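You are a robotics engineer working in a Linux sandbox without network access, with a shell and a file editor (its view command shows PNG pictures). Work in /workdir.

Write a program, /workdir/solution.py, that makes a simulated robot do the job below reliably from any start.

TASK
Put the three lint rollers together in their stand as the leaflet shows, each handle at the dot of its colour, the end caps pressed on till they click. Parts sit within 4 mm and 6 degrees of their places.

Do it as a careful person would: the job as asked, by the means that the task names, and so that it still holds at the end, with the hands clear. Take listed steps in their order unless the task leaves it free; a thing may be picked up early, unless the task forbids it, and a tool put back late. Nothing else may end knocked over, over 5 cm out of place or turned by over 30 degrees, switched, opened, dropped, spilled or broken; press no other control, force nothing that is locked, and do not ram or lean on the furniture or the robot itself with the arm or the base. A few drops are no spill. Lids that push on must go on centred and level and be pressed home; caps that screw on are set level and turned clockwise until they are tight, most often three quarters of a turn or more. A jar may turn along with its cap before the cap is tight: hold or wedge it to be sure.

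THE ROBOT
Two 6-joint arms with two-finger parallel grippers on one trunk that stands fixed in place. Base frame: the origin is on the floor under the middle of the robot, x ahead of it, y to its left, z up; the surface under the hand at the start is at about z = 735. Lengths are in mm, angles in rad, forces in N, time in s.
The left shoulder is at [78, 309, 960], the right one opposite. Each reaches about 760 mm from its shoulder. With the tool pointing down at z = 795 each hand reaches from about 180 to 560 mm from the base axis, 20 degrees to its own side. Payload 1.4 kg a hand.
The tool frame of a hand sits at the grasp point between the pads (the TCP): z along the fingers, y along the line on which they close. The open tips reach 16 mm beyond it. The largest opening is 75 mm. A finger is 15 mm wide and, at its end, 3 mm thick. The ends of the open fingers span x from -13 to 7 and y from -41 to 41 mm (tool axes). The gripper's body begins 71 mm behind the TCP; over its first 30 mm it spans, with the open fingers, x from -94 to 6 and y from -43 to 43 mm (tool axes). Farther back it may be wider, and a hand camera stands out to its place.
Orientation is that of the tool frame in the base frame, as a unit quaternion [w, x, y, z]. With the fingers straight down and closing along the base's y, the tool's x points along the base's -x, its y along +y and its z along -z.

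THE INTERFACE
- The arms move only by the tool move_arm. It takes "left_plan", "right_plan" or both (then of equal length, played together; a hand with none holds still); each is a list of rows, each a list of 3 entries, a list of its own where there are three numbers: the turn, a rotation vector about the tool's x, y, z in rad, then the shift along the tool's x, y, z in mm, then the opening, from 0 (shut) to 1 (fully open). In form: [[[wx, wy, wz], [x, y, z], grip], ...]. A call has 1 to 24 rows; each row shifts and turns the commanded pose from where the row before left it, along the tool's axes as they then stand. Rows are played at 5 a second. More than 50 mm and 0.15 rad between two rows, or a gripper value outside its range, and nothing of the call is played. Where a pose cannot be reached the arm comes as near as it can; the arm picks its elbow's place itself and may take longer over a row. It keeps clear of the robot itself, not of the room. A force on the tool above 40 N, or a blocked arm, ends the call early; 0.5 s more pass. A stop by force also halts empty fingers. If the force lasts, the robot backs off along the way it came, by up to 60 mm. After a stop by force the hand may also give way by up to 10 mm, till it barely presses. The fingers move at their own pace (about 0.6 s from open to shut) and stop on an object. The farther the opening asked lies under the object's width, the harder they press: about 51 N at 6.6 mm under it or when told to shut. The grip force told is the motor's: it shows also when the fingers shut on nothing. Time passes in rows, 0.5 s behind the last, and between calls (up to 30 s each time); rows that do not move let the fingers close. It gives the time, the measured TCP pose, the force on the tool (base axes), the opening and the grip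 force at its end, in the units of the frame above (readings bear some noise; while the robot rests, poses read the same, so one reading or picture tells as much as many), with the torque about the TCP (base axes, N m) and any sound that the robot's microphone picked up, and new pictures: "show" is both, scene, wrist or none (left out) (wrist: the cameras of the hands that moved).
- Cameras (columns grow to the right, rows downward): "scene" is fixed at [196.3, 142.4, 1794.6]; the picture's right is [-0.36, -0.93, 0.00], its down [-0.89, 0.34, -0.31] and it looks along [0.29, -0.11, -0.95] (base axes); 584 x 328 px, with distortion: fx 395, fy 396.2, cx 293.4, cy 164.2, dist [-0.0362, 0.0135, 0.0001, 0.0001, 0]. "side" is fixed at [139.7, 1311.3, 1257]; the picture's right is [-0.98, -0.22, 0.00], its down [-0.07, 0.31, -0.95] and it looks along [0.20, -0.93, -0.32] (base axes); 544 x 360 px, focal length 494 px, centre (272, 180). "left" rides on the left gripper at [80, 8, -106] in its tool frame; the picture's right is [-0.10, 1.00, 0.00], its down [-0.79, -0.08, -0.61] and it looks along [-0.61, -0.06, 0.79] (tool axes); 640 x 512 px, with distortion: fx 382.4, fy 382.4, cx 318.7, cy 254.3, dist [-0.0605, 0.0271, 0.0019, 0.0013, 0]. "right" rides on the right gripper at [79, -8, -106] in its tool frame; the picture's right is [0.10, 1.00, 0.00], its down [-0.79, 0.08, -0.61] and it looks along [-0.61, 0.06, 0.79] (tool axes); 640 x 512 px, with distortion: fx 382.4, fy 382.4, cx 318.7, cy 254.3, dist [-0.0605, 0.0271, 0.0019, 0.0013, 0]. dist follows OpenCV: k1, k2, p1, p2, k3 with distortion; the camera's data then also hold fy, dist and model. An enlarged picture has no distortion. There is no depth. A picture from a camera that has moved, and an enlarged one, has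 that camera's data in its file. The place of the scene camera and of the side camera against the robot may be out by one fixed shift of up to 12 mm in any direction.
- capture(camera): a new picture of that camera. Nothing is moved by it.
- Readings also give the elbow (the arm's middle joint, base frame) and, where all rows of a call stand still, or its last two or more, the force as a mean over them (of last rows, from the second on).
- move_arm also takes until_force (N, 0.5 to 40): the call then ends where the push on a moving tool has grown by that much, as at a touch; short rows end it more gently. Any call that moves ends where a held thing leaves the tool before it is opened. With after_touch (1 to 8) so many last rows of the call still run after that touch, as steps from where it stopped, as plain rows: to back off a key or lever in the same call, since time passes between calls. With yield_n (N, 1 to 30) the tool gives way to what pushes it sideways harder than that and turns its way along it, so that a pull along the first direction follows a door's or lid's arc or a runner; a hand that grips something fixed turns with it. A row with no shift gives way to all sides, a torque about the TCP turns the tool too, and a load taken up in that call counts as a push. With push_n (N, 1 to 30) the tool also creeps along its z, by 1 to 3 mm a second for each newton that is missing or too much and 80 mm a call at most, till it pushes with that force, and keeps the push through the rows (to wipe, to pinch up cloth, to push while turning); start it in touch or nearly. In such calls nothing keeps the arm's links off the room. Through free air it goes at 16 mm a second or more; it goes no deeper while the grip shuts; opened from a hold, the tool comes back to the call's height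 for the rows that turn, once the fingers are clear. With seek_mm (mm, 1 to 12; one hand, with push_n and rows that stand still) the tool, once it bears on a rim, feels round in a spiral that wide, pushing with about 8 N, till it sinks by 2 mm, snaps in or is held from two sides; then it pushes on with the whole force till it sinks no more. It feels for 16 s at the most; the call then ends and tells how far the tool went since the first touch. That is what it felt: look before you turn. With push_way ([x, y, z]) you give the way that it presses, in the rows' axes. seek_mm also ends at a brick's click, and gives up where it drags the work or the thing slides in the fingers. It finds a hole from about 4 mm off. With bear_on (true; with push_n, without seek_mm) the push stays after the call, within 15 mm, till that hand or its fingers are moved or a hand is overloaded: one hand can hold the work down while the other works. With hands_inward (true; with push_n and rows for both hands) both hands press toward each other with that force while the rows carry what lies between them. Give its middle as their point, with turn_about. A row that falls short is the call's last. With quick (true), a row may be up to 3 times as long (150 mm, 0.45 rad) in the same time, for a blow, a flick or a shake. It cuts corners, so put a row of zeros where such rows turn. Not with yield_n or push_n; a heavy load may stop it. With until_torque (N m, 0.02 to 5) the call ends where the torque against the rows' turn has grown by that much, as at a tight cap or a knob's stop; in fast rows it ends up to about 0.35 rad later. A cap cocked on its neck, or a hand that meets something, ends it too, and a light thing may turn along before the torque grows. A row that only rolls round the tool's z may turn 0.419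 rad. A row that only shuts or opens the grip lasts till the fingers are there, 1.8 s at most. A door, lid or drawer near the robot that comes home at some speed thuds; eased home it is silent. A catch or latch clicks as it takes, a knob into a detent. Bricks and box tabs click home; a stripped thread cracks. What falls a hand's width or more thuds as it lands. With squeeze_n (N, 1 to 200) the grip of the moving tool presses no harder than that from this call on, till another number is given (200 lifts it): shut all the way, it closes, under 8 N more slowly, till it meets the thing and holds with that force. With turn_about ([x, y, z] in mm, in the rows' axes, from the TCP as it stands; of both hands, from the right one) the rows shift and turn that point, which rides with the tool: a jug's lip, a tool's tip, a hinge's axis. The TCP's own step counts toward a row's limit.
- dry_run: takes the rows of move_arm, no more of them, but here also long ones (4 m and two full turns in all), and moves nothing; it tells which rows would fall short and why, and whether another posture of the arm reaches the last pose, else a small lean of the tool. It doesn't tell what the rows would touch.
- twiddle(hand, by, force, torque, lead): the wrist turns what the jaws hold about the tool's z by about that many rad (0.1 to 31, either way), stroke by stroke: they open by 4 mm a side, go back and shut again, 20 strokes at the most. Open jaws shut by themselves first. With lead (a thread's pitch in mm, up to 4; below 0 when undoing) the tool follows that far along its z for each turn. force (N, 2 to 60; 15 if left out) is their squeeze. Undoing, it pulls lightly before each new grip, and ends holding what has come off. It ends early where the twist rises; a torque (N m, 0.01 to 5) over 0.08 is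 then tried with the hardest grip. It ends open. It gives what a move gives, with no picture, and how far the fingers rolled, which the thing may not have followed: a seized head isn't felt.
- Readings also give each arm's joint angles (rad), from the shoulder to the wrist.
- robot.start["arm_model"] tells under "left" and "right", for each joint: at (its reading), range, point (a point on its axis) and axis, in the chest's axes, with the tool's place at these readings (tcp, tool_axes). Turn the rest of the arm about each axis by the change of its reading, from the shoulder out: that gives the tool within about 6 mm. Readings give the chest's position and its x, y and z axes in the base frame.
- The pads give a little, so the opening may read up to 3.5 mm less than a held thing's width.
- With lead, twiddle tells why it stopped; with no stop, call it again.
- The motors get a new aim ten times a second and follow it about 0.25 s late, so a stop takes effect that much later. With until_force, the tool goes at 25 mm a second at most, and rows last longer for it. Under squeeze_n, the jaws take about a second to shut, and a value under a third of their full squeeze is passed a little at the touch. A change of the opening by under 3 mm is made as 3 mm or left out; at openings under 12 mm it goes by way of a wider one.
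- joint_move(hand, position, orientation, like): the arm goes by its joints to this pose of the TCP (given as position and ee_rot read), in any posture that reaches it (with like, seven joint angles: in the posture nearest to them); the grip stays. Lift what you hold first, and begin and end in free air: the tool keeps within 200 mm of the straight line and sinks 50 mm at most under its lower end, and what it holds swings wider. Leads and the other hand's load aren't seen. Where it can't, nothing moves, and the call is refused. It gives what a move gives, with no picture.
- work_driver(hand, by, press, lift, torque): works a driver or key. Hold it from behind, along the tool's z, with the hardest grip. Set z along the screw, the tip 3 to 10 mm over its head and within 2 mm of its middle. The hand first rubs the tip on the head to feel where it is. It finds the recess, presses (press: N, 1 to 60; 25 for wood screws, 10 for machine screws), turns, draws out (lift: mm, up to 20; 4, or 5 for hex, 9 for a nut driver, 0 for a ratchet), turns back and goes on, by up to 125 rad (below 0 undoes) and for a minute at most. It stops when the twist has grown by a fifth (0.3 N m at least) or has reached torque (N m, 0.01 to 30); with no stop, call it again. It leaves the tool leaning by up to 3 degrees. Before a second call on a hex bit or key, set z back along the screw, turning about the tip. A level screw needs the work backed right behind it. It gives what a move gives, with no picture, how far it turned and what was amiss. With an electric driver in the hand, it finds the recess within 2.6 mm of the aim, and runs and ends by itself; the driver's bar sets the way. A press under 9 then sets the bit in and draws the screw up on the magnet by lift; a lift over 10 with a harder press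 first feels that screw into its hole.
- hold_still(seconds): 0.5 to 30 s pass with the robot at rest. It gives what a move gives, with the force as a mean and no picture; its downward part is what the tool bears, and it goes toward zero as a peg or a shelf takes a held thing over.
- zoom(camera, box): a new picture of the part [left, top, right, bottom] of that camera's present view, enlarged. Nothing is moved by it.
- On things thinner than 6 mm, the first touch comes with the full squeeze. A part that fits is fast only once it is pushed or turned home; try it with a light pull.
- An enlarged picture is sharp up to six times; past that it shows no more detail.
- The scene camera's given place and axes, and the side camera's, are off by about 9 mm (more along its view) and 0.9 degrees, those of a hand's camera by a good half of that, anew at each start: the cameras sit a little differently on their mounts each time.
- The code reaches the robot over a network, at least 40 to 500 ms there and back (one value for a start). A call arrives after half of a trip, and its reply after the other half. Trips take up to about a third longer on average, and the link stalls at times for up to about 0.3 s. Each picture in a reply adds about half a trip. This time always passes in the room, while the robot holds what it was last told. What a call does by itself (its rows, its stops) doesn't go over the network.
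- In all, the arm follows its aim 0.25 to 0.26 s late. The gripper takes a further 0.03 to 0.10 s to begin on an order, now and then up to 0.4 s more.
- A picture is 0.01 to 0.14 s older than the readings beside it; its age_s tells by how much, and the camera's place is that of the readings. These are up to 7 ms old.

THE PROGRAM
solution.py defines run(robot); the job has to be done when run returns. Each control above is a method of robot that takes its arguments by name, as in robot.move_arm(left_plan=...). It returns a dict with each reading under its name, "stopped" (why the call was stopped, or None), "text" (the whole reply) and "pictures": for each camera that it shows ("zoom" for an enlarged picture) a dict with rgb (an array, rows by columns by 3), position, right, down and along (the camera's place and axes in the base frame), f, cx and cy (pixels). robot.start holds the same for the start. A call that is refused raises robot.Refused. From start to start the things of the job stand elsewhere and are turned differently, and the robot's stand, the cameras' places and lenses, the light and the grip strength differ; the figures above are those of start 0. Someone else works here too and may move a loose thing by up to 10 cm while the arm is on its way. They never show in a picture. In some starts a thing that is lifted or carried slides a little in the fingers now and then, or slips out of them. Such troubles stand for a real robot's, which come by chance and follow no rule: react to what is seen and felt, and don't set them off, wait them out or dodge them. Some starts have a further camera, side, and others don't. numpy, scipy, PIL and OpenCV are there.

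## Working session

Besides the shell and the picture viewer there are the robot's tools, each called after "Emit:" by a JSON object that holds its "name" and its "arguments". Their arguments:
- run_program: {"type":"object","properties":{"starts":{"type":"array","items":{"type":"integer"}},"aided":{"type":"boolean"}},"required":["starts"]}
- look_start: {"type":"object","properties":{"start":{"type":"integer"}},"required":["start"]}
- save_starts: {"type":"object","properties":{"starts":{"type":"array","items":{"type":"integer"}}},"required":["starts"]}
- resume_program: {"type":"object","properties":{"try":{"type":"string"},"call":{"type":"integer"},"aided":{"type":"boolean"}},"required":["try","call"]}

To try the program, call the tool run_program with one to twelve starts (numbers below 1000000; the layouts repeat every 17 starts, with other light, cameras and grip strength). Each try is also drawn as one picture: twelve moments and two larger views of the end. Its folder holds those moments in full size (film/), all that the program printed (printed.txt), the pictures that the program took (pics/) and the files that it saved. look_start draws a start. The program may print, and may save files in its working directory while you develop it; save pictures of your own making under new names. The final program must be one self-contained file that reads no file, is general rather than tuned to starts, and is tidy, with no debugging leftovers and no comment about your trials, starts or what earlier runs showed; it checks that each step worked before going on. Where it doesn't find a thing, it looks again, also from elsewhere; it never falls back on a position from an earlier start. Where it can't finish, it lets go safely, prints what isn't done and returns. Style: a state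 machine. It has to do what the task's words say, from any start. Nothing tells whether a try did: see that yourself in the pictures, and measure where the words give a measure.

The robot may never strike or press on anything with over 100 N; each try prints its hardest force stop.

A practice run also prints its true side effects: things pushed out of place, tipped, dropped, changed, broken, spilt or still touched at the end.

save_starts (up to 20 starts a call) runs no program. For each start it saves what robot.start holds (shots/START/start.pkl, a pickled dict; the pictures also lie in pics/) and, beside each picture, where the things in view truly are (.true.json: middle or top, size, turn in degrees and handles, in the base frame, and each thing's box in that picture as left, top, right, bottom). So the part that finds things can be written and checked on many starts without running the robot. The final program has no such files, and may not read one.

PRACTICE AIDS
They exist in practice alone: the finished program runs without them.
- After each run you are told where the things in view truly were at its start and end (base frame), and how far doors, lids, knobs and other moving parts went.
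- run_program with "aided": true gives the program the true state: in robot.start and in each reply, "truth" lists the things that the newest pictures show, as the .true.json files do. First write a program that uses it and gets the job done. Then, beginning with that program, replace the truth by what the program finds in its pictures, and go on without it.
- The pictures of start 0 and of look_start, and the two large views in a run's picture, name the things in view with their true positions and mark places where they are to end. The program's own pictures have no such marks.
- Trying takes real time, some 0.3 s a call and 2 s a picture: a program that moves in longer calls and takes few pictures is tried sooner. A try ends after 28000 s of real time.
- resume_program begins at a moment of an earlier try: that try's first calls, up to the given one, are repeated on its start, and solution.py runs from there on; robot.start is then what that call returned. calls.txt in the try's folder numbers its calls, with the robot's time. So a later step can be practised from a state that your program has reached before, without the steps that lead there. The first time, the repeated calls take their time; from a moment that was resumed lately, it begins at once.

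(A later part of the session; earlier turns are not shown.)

```bash
cd /workdir; cat src/a_head.py; cat src/e_rig.py
```

```text
"""Puts three lint rollers together in their stand: handles, spools, refills, end caps.

Every part is found and followed by fitting its known shape to the edges in the pictures.
One Kalman filter holds the places of the parts and the errors of the arms and cameras.
Lengths are in mm; poses are 4 x 4 matrices; a twist is (shift, rotation vector).
"""
import collections
import contextlib
import functools
import itertools
import re

import cv2
import numpy as np
from scipy.linalg import block_diag, eigvalsh
from scipy.spatial import ConvexHull
from scipy.spatial.transform import Rotation

TABLE = 735.0
AREA = ((160, 830), (-340, 660))
OPEN = 75.0
STEPS = ("handle", "spool", "refill", "cap")
UP = np.array([0.0, 0.0, 1.0])
DOWN = np.diag([-1.0, 1.0, -1.0])
DEG = np.pi / 180
RNG = np.random.default_rng(0)


# ---------------------------------------------------------------- geometry

def rot(vector):
    return cv2.Rodrigues(np.asarray(vector, float))[0]


def rotvec(matrix):
    return Rotation.from_matrix(matrix).as_rotvec()


def pose(R=np.eye(3), p=(0, 0, 0)):
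    T = np.eye(4)
    T[:3, :3], T[:3, 3] = R, p
    return T


def shift(x=0.0, y=0.0, z=0.0):
    return pose(p=(x, y, z))


def twist(d):
    return pose(rot(d[3:]), d[:3])


def untwist(T):
    return np.r_[T[:3, 3], rotvec(T[:3, :3])]


def inv(T):
    return pose(T[:3, :3].T, -T[:3, :3].T @ T[:3, 3])


def apply(T, X):
    return np.asarray(X, float) @ T[:3, :3].T + T[:3, 3]


def adjoint(T):
    R = T[:3, :3]
    return np.block([[R, np.cross(T[:3, 3], R.T).T], [np.zeros((3, 3)), R]])


def unit(v):
    return v / (np.linalg.norm(v, axis=-1, keepdims=True) + 1e-12)


def angle_between(a, b):
    return np.arccos(np.clip(unit(a) @ unit(b), -1, 1))


def turn_onto(a, b):
    """The shortest rotation that takes direction a to direction b."""
    return rot(unit(np.cross(a, b)) * angle_between(a, b))


def heading(v):
    return np.arctan2(v[1], v[0])


def tool_axes(yaw, pitch):
    """Jaws closing level; the fingers lean from straight down by pitch toward the heading yaw."""
    return rot(yaw * UP) @ rot([0, -pitch, 0]) @ DOWN


def spread(mm, degrees):
    """Covariance of a twist from its standard deviations."""
    return np.diag(np.r_[np.broadcast_to(mm, 3), np.broadcast_to(degrees, 3) * DEG] ** 2)



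# ---------------------------------------------------------------- moving and looking

class Trouble(Exception):
    """A step did not work."""


def camera_pose(picture):
    U, _, V = np.linalg.svd(np.column_stack([picture["right"], picture["down"], picture["along"]]))
    return pose(U @ V, picture["position"])


class Rig:
    """The robot, with all that is known about it and about the things on the table."""

    def __init__(self, robot):
        self.robot, self.filter = robot, Filter()
        self.clutter, self.sounds, self.sightings, self.misses = np.zeros((0, 3)), [], [], []
        self.world = self.filter.add(Frame(np.eye(4)), np.zeros((6, 6)))
        self.scene = self.filter.add(Frame(camera_pose(robot.start["pictures"]["scene"])), spread((9, 9, 15), 1))
        self.arms = [Arm("left", 1), Arm("right", -1)]
        for arm in self.arms:
            self.filter.add(arm.parent, spread(8, 0.6))
            self.filter.add(arm, np.diag(Arm.ERRORS ** 2))
        self.parts = [self.filter.add(Part(kind, self.world), np.zeros((6, 6)))
                      for kind in ("stand", "leaflet") + tuple(np.repeat(STEPS, 3))]
        self.read(robot.start)
        for arm in self.arms:
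            arm.aim = arm.nominal(arm.q)
            arm.bracket = inv(arm.aim) @ camera_pose(robot.start["pictures"][arm.name])
            arm.camera = self.filter.add(Frame(arm.bracket, arm), spread((4, 4, 8), 0.7))
            arm.home = self.parking(arm)

    def read(self, reply):
        for arm in self.arms:
            q = np.delete(reply[arm.name + "_joint angles"], 2)
            place = arm.nominal(q)[:3, 3]
            J = np.array([arm.nominal(q + d)[:3, 3] - place for d in 3e-4 * np.eye(6)]).T
            q += 3e-4 * J.T @ np.linalg.solve(J @ J.T + 0.1 ** 2 * np.eye(3), reply[arm.name + "_position"] - place)
            if arm.q is not None and np.abs(q - arm.q).max() > 1.5e-3:
                moved = np.abs(q - arm.q)
                arm.play = np.clip(arm.play + (q - arm.q) / 3e-3, -1, 1)
                self.filter.forget(slice(arm.at.start, arm.at.start + 6), np.diag(Arm.ERRORS[:6] ** 2))
                self.filter.loosen(slice(arm.at.start + 6, arm.at.start + 12), np.diag(moved) * (0.1 * DEG) ** 2)
            arm.q, arm.opening = q, reply[arm.name + "_opening"]
            arm.force, arm.squeeze = np.array(reply[arm.name + "_wrist_force"]), reply[arm.name + "_grip_force"]
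            arm.correct(0)
        self.sounds += re.findall(r"[a-z]+", str(reply.get("heard", "")))
        return reply

    def other(self, arm):
        return self.arms[arm is self.arms[0]]

    # ---- moving

    def play(self, arm, poses, **options):
        """Commands these poses, one a row. Tells why that was stopped, if it was."""
        for first in range(0, len(poses), 24):
            rows = []
            for T in poses[first:first + 24]:
                step, arm.aim = untwist(inv(arm.aim) @ T), T
                rows.append([step[3:].tolist(), step[:3].tolist(), arm.grip])
            reply = self.read(self.robot.move_arm(**{arm.name + "_plan": rows}, **options))
            if reply["stopped"] or "out of reach" in reply["text"]:
                arm.aim = arm.nominal(arm.q)
                return reply["stopped"] or "out of reach"
        return None

    def follow(self, arm, path, step=45.0, rest=0, **options):
        """Takes the joints through these angles, leading them against their friction, in rows of at most step mm."""
        poses, command, start = [], arm.inverse(arm.aim), arm.q
        for goal in path:
            arm.way = np.where(np.abs(goal - start) > 0.1 * DEG, np.sign(goal - start), arm.way)
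            if np.abs(start + arm.lead - command).max() > 0.3 * DEG and step < 45:
                poses += arm.steps(command, start + arm.lead, 45)
                command = start + arm.lead
            poses += arm.steps(command, goal + arm.lead, step)
            start, command = goal, goal + arm.lead
        return self.play(arm, poses + poses[-1:] * rest, **options)

    def nudge(self, arm, move, run_up=0.0, step=4.0):
        """Turns some joints by these angles while the others rest in the middle of their friction."""
        goal, driven = arm.q + move, move != 0
        arm.way = np.where(driven, np.sign(move if np.isscalar(run_up) else run_up), arm.way)
        end = goal + np.where(driven, arm.fine_lead, arm.leads.mean(0))
        start = end - move if np.isscalar(run_up) else goal - run_up + arm.leads.mean(0)
        poses = arm.steps(arm.inverse(arm.aim), start, 45)
        return self.play(arm, poses + poses[-1:] + arm.steps(start, end, step))

    def settle(self, arm, point, target, within, along_shoulder=False, tries=10):
        """Brings a point of the tool to within these bounds of the target, with the lightest joints that can.

        With along_shoulder it is enough that turning the shoulder would bring it there.
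        """
        for _ in range(tries):
            J, error = arm.levers(point), target - apply(arm.pose, point)
            rises = J[2] > 0
            if along_shoulder:
                flat = np.eye(3) - np.outer(J[:, 1] / J[2, 1], UP)
                J, error = flat @ J, flat @ error
            J, error = J / np.c_[list(within)], error / within
            if np.linalg.norm(error) < 1:
                return True
            for joints in ([4], [3], [3, 4], [2, 3], [2, 3, 4], [0, 2, 3], [0, 1, 2, 3]):
                move = np.zeros(6)
                move[joints] = np.linalg.solve(J[:, joints].T @ J[:, joints] + 100 * np.eye(len(joints)), J[:, joints].T @ error)
                if np.linalg.norm(error - J @ move) < 0.65 and np.abs(move).max() < 1.0 * DEG:
                    break
            before = arm.q
            if not self.nudge(arm, move, np.where(rises, -1, 1) * (move != 0) * 0.9 * DEG):
                arm.learn(before, move != 0)
        return False

    def push_down(self, arm, point, force):
        """Bears down on what is under a point of the tool, by loading each joint with its share, and eases off."""
        rest = arm.q + arm.leads.mean(0)
        loaded = rest - force * arm.levers(point)[2] / Arm.STIFFNESS
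        down = arm.steps(arm.inverse(arm.aim), loaded, 24)
        return self.play(arm, down + down[-1:] * 3 + arm.steps(loaded, rest, 24))

    def jump(self, arm, q):
        """Goes to these joint angles by an absolute command, which also tells the commanded pose anew."""
        T = arm.nominal(q)
        x, y, z, w = Rotation.from_matrix(T[:3, :3]).as_quat()
        self.read(self.robot.joint_move(hand=arm.name, position=T[:3, 3].tolist(), orientation=[w, x, y, z],
                                        like=np.insert(q, 2, 0).tolist()))
        arm.aim = T

    def set_opening(self, arm, opening, rows=3, **options):
        arm.grip = float(np.clip(opening / OPEN, 0, 1))
        return self.play(arm, [arm.aim] * rows, **options)

    def rest(self, arm):
        self.read(self.robot.hold_still(seconds=0.5))
        return arm

    def obstacles(self, *without):
        parts = [part for part in self.parts if not (part.lost or part in without or part.parent in self.arms)]
        return np.vstack([TRUNK.cloud] + [apply(part.pose, part.shape.cloud) for part in parts])

    @staticmethod
    def clearance(cloud, T, shape):
        """The gap between a shape at the pose T and the table or these points."""
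        return min(shape.gap(cloud, T), apply(T, shape.points)[:, 2].min() - TABLE)

    def room(self, arm, cloud, q, opening):
        """The gap round the hand and its load at these joint angles. The robot guards its trunk by the readings."""
        shapes = [(np.eye(4), hand_shape(round(opening)))] + ([(arm.held.T, arm.held.shape)] if arm.held else [])
        T, read = arm.at_joints(q), arm.nominal(q)
        return min(min(self.clearance(cloud, T @ at, shape), shape.gap(TRUNK.cloud, read @ at) - 4) for at, shape in shapes)

    def suits(self, arm, T, gap):
        """Whether the arm reaches the pose T with ease, and with this gap all round."""
        q = arm.solve(T)
        return arm.margin(q) > 0.1 and self.room(arm, self.obstacles(), q, arm.opening if arm.held else OPEN) > gap

    def route(self, arm, goal):
        """Joint angles that lead to the goal with the hand and its load clear of everything."""
        ends = np.array([arm.pose[:3, 3], arm.at_joints(goal)[:3, 3]])
        apart = np.linalg.norm(self.clutter[:, None] - ends, axis=2).min(1)
        for clutter in (self.clutter, self.clutter[apart > 100]):
            path = self.connect(arm, goal, np.vstack([self.obstacles(), clutter]))
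            if path:
                return path
        raise Trouble(f"no free way for the {arm.name} arm")

    def connect(self, arm, goal, cloud):
        """Grows free paths from both ends, by ever longer random steps, till two of them can be joined."""
        def gap(q):
            return self.room(arm, cloud, q, max(arm.opening, arm.grip * OPEN)), arm.nominal(q)[:3, 3]

        def free(a, b):
            at, length = 0.0, np.abs(b - a) @ (600, 600, 450, 250, 200, 140)
            while at < length:
                room, place = gap(a + (b - a) * at / length)
                if room < min([25] + [end - 2 + 0.15 * np.linalg.norm(place - spot) for end, spot in ends]):
                    return False
                at += max(room, 12)
            return True

        def aside(q, size):
            T = arm.nominal(q)
            inward = unit((arm.mount - T)[:3, 3] * (1, 1, 0))
            move = size * RNG.uniform((0.2, -0.6, -0.4), (1, 1, 0.4)) @ [UP, inward, np.cross(UP, inward)]
            q = arm.inverse(pose(rot(np.cross(UP, inward) * RNG.uniform(-0.5, 1) * size / 400) @ T[:3, :3], T[:3, 3] + move))
            return q if arm.margin(q) > 0.05 else None

        ends, trees = [gap(arm.q), gap(goal)], ([[arm.q]], [[goal]])
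        if free(arm.q, goal):
            return [goal]
        for size, side in itertools.product(np.linspace(40, 220, 120), (0, 1)):
            path = trees[side][RNG.integers(len(trees[side])) * RNG.integers(2)]
            q = aside(path[-1], size)
            if q is not None and free(path[-1], q):
                trees[side].append(path + [q])
                other = max(trees[1 - side], key=lambda other: arm.nominal(other[-1])[2, 3] + RNG.uniform(0, 60))
                if free(q, other[-1]):
                    return (path + [q] + other[::-1])[::1 - 2 * side][1:]
        return None

    def travel(self, arm, goal):
        for _ in range(3):
            with contextlib.suppress(self.robot.Refused):
                self.jump(arm, np.clip(arm.q + arm.lead / 2, Arm.LOW + 0.01, Arm.HIGH - 0.01))
            stopped = self.follow(arm, self.route(arm, goal), rest=1)
            if stopped != "out of reach":
                break
            self.back_off(arm, 10 * UP + 18 * unit((arm.pose - arm.mount)[:3, 3] * (1, 1, 0)))
        if stopped:
            raise Trouble(f"the {arm.name} arm was stopped on its way: {stopped}")

    def slide(self, arm, T, step=10.0, **options):
        """Moves the tool to T on a straight line."""
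        start = arm.pose
        move = untwist(inv(start) @ T)
        count = 1 + int(np.linalg.norm(move * (1, 1, 1, 150, 150, 150)) / 30)
        return self.follow(arm, [arm.reach(start @ twist(move * k / count)) for k in range(1, count + 1)], step, **options)

    def back_off(self, arm, move):
        """Shifts the tool by as much of this move as the arm can reach."""
        for share, inward in itertools.product((1, 0.7, 0.4), (0, 15)):
            T = shift(*(share * move + inward * unit((arm.mount - arm.pose)[:3, 3]))) @ arm.pose
            if arm.margin(arm.solve(T)) > 0.03:
                return self.slide(arm, T, step=15)
        return None

    # ---- looking

    def unhidden(self, view, camera, part):
        """A function that tells which points of the part the camera sees, if the part has the pose T in its frame."""
        others = [(other.shape, inv(other.pose) @ part.pose, 1.2) for other in self.parts if not (other is part or other.lost)]
        others.append((TRUNK, part.pose, 15 if camera is self.scene else 0))
        if camera is self.scene:
            others += [(shape, inv(T) @ part.pose, 10) for arm in self.arms for shape, T in arm.limbs(arm.q)[:2]]
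        hands = [(hand_shape(round(arm.opening), camera is self.scene), inv(arm.pose) @ camera.pose)
                 for arm in self.arms if camera in (self.scene, arm.camera)]

        def sees(T, X):
            seen = view.shows(view.pixels(apply(T, X))) & (apply(T, X)[:, 2] > 30)
            for shape, into, margin in others + [(hand, at @ T, 1.2) for hand, at in hands]:
                if seen.any():
                    seen[seen] = ~shape.hides(apply(into, X[seen]), apply(into, inv(T)[:3, 3]), margin)
            return seen
        return sees

    def visible(self, view, camera, part):
        """The edges of the part that the camera can see, as a function of its pose in the camera's frame."""
        sees = self.unhidden(view, camera, part)

        def edges(T):
            X, D = part.shape.edges(inv(T)[:3, 3])
            seen = sees(T, X)
            return X[seen], D[seen]
        return edges

    def see(self, view, camera, part, still=False):
        """Follows a part, also where it has shifted a little, unless it is taken to be still.

        True: it is seen; False: it is not where it should be; None: the picture does not tell.
        """
        edges, guess = self.visible(view, camera, part), inv(camera.pose) @ part.pose
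        doubt, slack = self.filter.doubt(camera, part), part.slack() * (not still)
        fit = Fit(view, edges, guess, doubt)
        if fit.expected < 30:
            return None
        if not (fit.good and fit.share > 0.8 and fit.support > 0.4 and fit.surprise < 15):
            shifted = Fit(view, edges, guess, doubt + slack)
            better = not fit.good or shifted.share > fit.share + 0.08 or shifted.support > fit.support + 0.3
            enough = shifted.count > (80 if part.kind == "stand" else 25)
            if shifted.good and shifted.share > 0.7 and enough and (better or fit.surprise > 15):
                fit = shifted
                self.filter.loosen(part.at, slack)
            elif not fit.good:
                return None if max(fit.share, shifted.share) > 0.6 else False
        self.take_in(camera, part, fit)
        return True

    def take_in(self, camera, part, fit):
        telling = np.r_[np.ones(5), part.kind not in ROUND]
        self.filter.observe(camera, part, fit.T, fit.info * np.outer(telling, telling), fit.slope * telling)
        if part.kind == "cap" and part.parent is self.world and self.wrong_face(fit.view, camera, part, fit.T):
            part.T = part.T @ pose(DOWN, CAP_HEIGHT * UP)
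            self.filter.forget(part.at, part.on_table(10, 5))

    def wrong_face(self, view, camera, cap, T):
        """Whether a cap shows its dark hole where it should show its plain top, or the other way round."""
        eye = inv(T)[:3, 3]
        face = CAP_HEIGHT * (eye[2] > 0)
        rings = np.vstack([circle(radius, face, 12) for radius in (1.2, 2.4, 3.6, 8.5, 9.5)])
        if abs(unit(eye - face * UP)[2]) < 0.25 or not self.unhidden(view, camera, cap)(T, rings).all():
            return False
        light = view.colours(view.pixels(apply(T, rings))).sum(1)
        return (np.percentile(light[:36], 25) < 0.68 * np.percentile(light[36:], 25)) == (face > 0)

    def see_fingers(self, view, arm):
        """Finds how the camera sits on the hand."""
        fit = Fit(view, lambda T: finger_edges(arm.opening), inv(arm.camera.T), self.filter.doubt(arm.camera, arm))
        if fit.good:
            self.filter.observe(arm.camera, arm, fit.T, fit.info / 2, fit.slope / 2)
        return fit.good

    def see_slab(self, view):
        """Finds how the scene camera sits against the robot."""
        guess = inv(self.scene.pose)
        X, D = SLAB.edges(self.scene.pose[:3, 3])
        seen = view.shows(view.pixels(apply(guess, X))) & ~self.shaded(X)
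        fit = Fit(view, lambda T: (X[seen], D[seen]), guess, 2 * self.filter.doubt(self.scene, self.world))
        if fit.good:
            self.filter.observe(self.scene, self.world, fit.T, fit.info / 4, fit.slope / 4)

    def capture(self, arm):
        """A picture from the hand, taken where the last readings put it."""
        for _ in range(6):
            picture = self.robot.capture(camera=arm.name)["pictures"][arm.name]
            moved = untwist(inv(arm.nominal(arm.q) @ arm.bracket) @ camera_pose(picture))
            if np.linalg.norm(moved[:3]) < 1.3 and np.linalg.norm(moved[3:]) < 0.25 * DEG:
                break
            say('      cap moved',np.round(tw(moved),2))
            self.rest(arm)
        return View(picture)

    def whole_scene(self):
        return View(self.robot.capture(camera="scene")["pictures"]["scene"])

    def look(self, arm, parts, fingers=False, still=False):
        """Follows these parts in a picture from the hand, and tells for each what see tells."""
        view = self.capture(arm)
        if fingers:
            self.see_fingers(view, arm)
        return {part: self.see(view, arm.camera, part, still) for part in parts if not part.lost}

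    def vantage(self, arm, point, distance, turn=0.0):
        """Takes the hand to where its camera sees this point clear of the fingers, if it can."""
        options = []
        for pitch, farther, aside in itertools.product(range(10, 60, 10), (0, 50, 110, 190), (0, -15, 15)):
            R = tool_axes(heading(point - arm.mount[:3, 3]) + (turn + aside) * DEG, pitch * DEG)
            T = pose(R, point - R @ (arm.camera.T[:3, 3] + (distance + farther) * unit(np.array([-0.33, 0, 1]))))
            options.append((abs(pitch - 20) + 0.5 * farther + abs(aside), T))
        for _, T in sorted(options, key=lambda option: option[0]):
            if self.suits(arm, T, 30):
                self.travel(arm, arm.solve(T))
                return True
        return False

    def shaded(self, points, limbs=None):
        """Which of these points the limbs, or else both arms as they stand, hide from the scene camera."""
        eye, limbs = self.scene.pose[:3, 3], limbs or [limb for arm in self.arms for limb in arm.limbs(arm.q)]
        return np.any([shape.hides(apply(inv(T), points), apply(inv(T), eye), 15) for shape, T in limbs], 0)

    def parking(self, arm):
        """The joint angles with the arm aside at which it hides the least of the table."""
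        ground, options = box(np.arange(200, 700, 20), np.arange(-260, 600, 20), [TABLE + 20]), []
        for yaw, radius in ((65, 290), (100, 290), (135, 290), (135, 400)):
            turn = arm.side * yaw * DEG
            q = arm.inverse(pose(tool_axes(turn, 15 * DEG), apply(arm.mount, rot(turn * UP) @ (radius, 0, 45))))
            options.append((self.shaded(ground, arm.limbs(q)).sum() + 0.3 * yaw + 0.1 * radius, q))
        return min(options, key=lambda option: option[0])[1]

    def park(self, arm):
        if np.abs(arm.home - arm.q).max() > 0.05:
            self.travel(arm, arm.home)

    def inland(self, points):
        """How far these points lie inside the box round all places where things were found, which is surely table."""
        places = np.array(self.sightings)[:, :2]
        return np.minimum(points[..., :2] - places.min(0), places.max(0) - points[..., :2]).min(-1)

    def miss(self, part):
        """Notes that a close look did not find the part, so that a thing which only resembles it is passed over."""
        part.lost = True
        self.misses.append(part.middle)

    def vacant(self, part):
        """Whether nothing else stands where the part is taken to be."""
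        cloud = apply(part.pose, part.shape.cloud)
        others = [other for other in self.parts if other.parent is self.world and not other.lost]
        return TRUNK.gap(cloud, np.eye(4)) > -15 and all(
            np.linalg.norm(other.middle - part.middle) > 25 and other.shape.gap(cloud, other.pose) > -6 for other in others)

    def miscoloured(self, view, part, T):
        """Whether a handle lacks the colour of a free dot, or a cap's top or a refill's hole is brighter than the table."""
        stand = self.parts[0]
        if part.kind == "handle" and stand.tints is not None:
            def dot(tints):
                gaps = np.abs(stand.tints - tints.mean(0)).sum(1)
                return gaps.argmin() if gaps.min() < 0.25 else None
            taken = [dot(other.tints) for other in self.parts if other.kind == "handle" and not other.lost]
            return dot(view.tints(T, SWATCHES["handle"])) in taken + [None]
        if part.kind in ("cap", "refill") and abs(part.pose[2, 2]) > 0.9:
            heights = part.shape.points[:, 2]
            top, table = (np.median(view.colours(view.pixels(apply(T, ring)))[:, 0])
                          for ring in (circle(5, heights.max()), circle(32, heights.min())))
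            return top > min(1.12 * table, 235)
        return False

    def find(self, view, camera, part):
        """Searches the table in the picture for a lost part."""
        before, options, known = part.pose, [], part.tints is not None
        for rest in RESTS[part.kind][:None if known else 1]:
            for T in view.remember((part.kind, rest[0]), sweep, camera.pose, part.shape, *rest):
                part.T, part.parent = T, self.world
                if not self.vacant(part) or (known and part.kind == "stand" and T[:3, 0] @ before[:3, 0] < 0):
                    continue
                ray = pose(turn_onto(UP, camera.pose[:3, 3] - part.middle), part.middle)
                depth = np.sqrt(self.filter.doubt(self.world, camera)[2, 2]) + 1
                cov = part.on_table(*SEARCH_DOUBT[part.kind]) + part.about(ray, (0, 0, depth), (1, 1, 0))
                fit = Fit(view, self.visible(view, camera, part), inv(camera.pose) @ T, cov)
                misses = sum(np.linalg.norm(place - part.middle) < 12 for place in self.misses)
                hidden = 1 - fit.expected / len(part.shape.edges(inv(fit.guess)[:3, 3])[0])
                doubts = 0.4 * hidden + 0.06 * misses + 0.3 * self.miscoloured(view, part, fit.T)
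                options.append((fit.good * fit.share - doubts, fit, T))
        merit, fit, part.T = max(options + [(0.68, None, before)], key=lambda option: option[0])
        if fit:
            self.filter.forget(part.at, part.on_table(25, 8))
            self.take_in(camera, part, fit)
            part.lost = part.sought = False
            if part.kind != "leaflet" and not known:
                self.sightings += [part.middle, part.pose[:3, 3]]
            if part.kind == "handle" or not known:
                part.tints = view.tints(fit.T, SWATCHES.get(part.kind, np.zeros((1, 3))))

    def note_clutter(self, view):
        """Takes whatever else shows more than a straight edge on the table to be an obstacle as high as a bottle."""
        field = view.field(1.5).copy()
        for part in self.parts:
            if not part.lost:
                u = view.pixels(apply(inv(self.scene.pose) @ part.pose, part.shape.points)).astype(np.int32)
                outline = cv2.convexHull(u)
                cv2.fillConvexPoly(field, outline, (0, 0))
                cv2.polylines(field, [outline], True, (0, 0), 60)
        strong = (np.linalg.norm(field, axis=-1) > 0.55).astype(np.float32)
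        bent = cv2.blur(strong, (45, 45)) - np.linalg.norm(cv2.blur(unit(field) * strong[..., None], (45, 45)), axis=-1)
        ground = box(np.arange(*AREA[0], 8.0), np.arange(*AREA[1], 8.0), [TABLE])
        u = view.pixels(apply(inv(self.scene.pose), ground))
        ground = ground[(sample(cv2.blur(strong, (13, 13)), u) > 0.12) & (sample(bent, u) > 0.025)]
        ground = ground[~self.shaded(ground)]
        rays = self.scene.pose[:3, 3] - ground
        self.clutter = np.vstack([ground + rays * height / rays[:, 2:] for height in (10, 45, 80)])

    def overview(self, points):
        """One sharp picture from above of all around these points, pieced together from enlargements."""
        plain = View(self.robot.start["pictures"]["scene"])
        u = plain.pixels(apply(inv(self.scene.pose), points))
        u = u[plain.shows(u, 0)]
        scale = np.linalg.norm(self.scene.pose[:3, 3] - points.mean(0)) * 1.5 / plain.f[0]
        tile = plain.size / scale
        corner = np.clip(u.min(0) - 10, 0, plain.size - tile)
        cells = np.unique(((u - corner) // (tile - 6)).astype(int), axis=0)
        f, centre = plain.f[0] * scale, (plain.centre - corner) * scale
        size = tuple(int(n) for n in (cells.max(0) + 1) * (tile - 6) * scale + 30)
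        canvas = np.zeros((size[1], size[0], 3), np.uint8)
        for cell in cells:
            low = np.clip(corner + cell * (tile - 6), 0, plain.size - tile - 1e-3)
            piece = self.robot.zoom(camera="scene", box=np.r_[low, low + tile].tolist())["pictures"]["zoom"]
            k = f / piece["f"]
            M = np.array([[k, 0, centre[0] - k * piece["cx"]], [0, k, centre[1] - k * piece["cy"]]])
            cv2.warpAffine(piece["rgb"], M, size, canvas, cv2.INTER_CUBIC, cv2.BORDER_TRANSPARENT)
        return View({"rgb": canvas, "f": f, "cx": centre[0], "cy": centre[1]})
```

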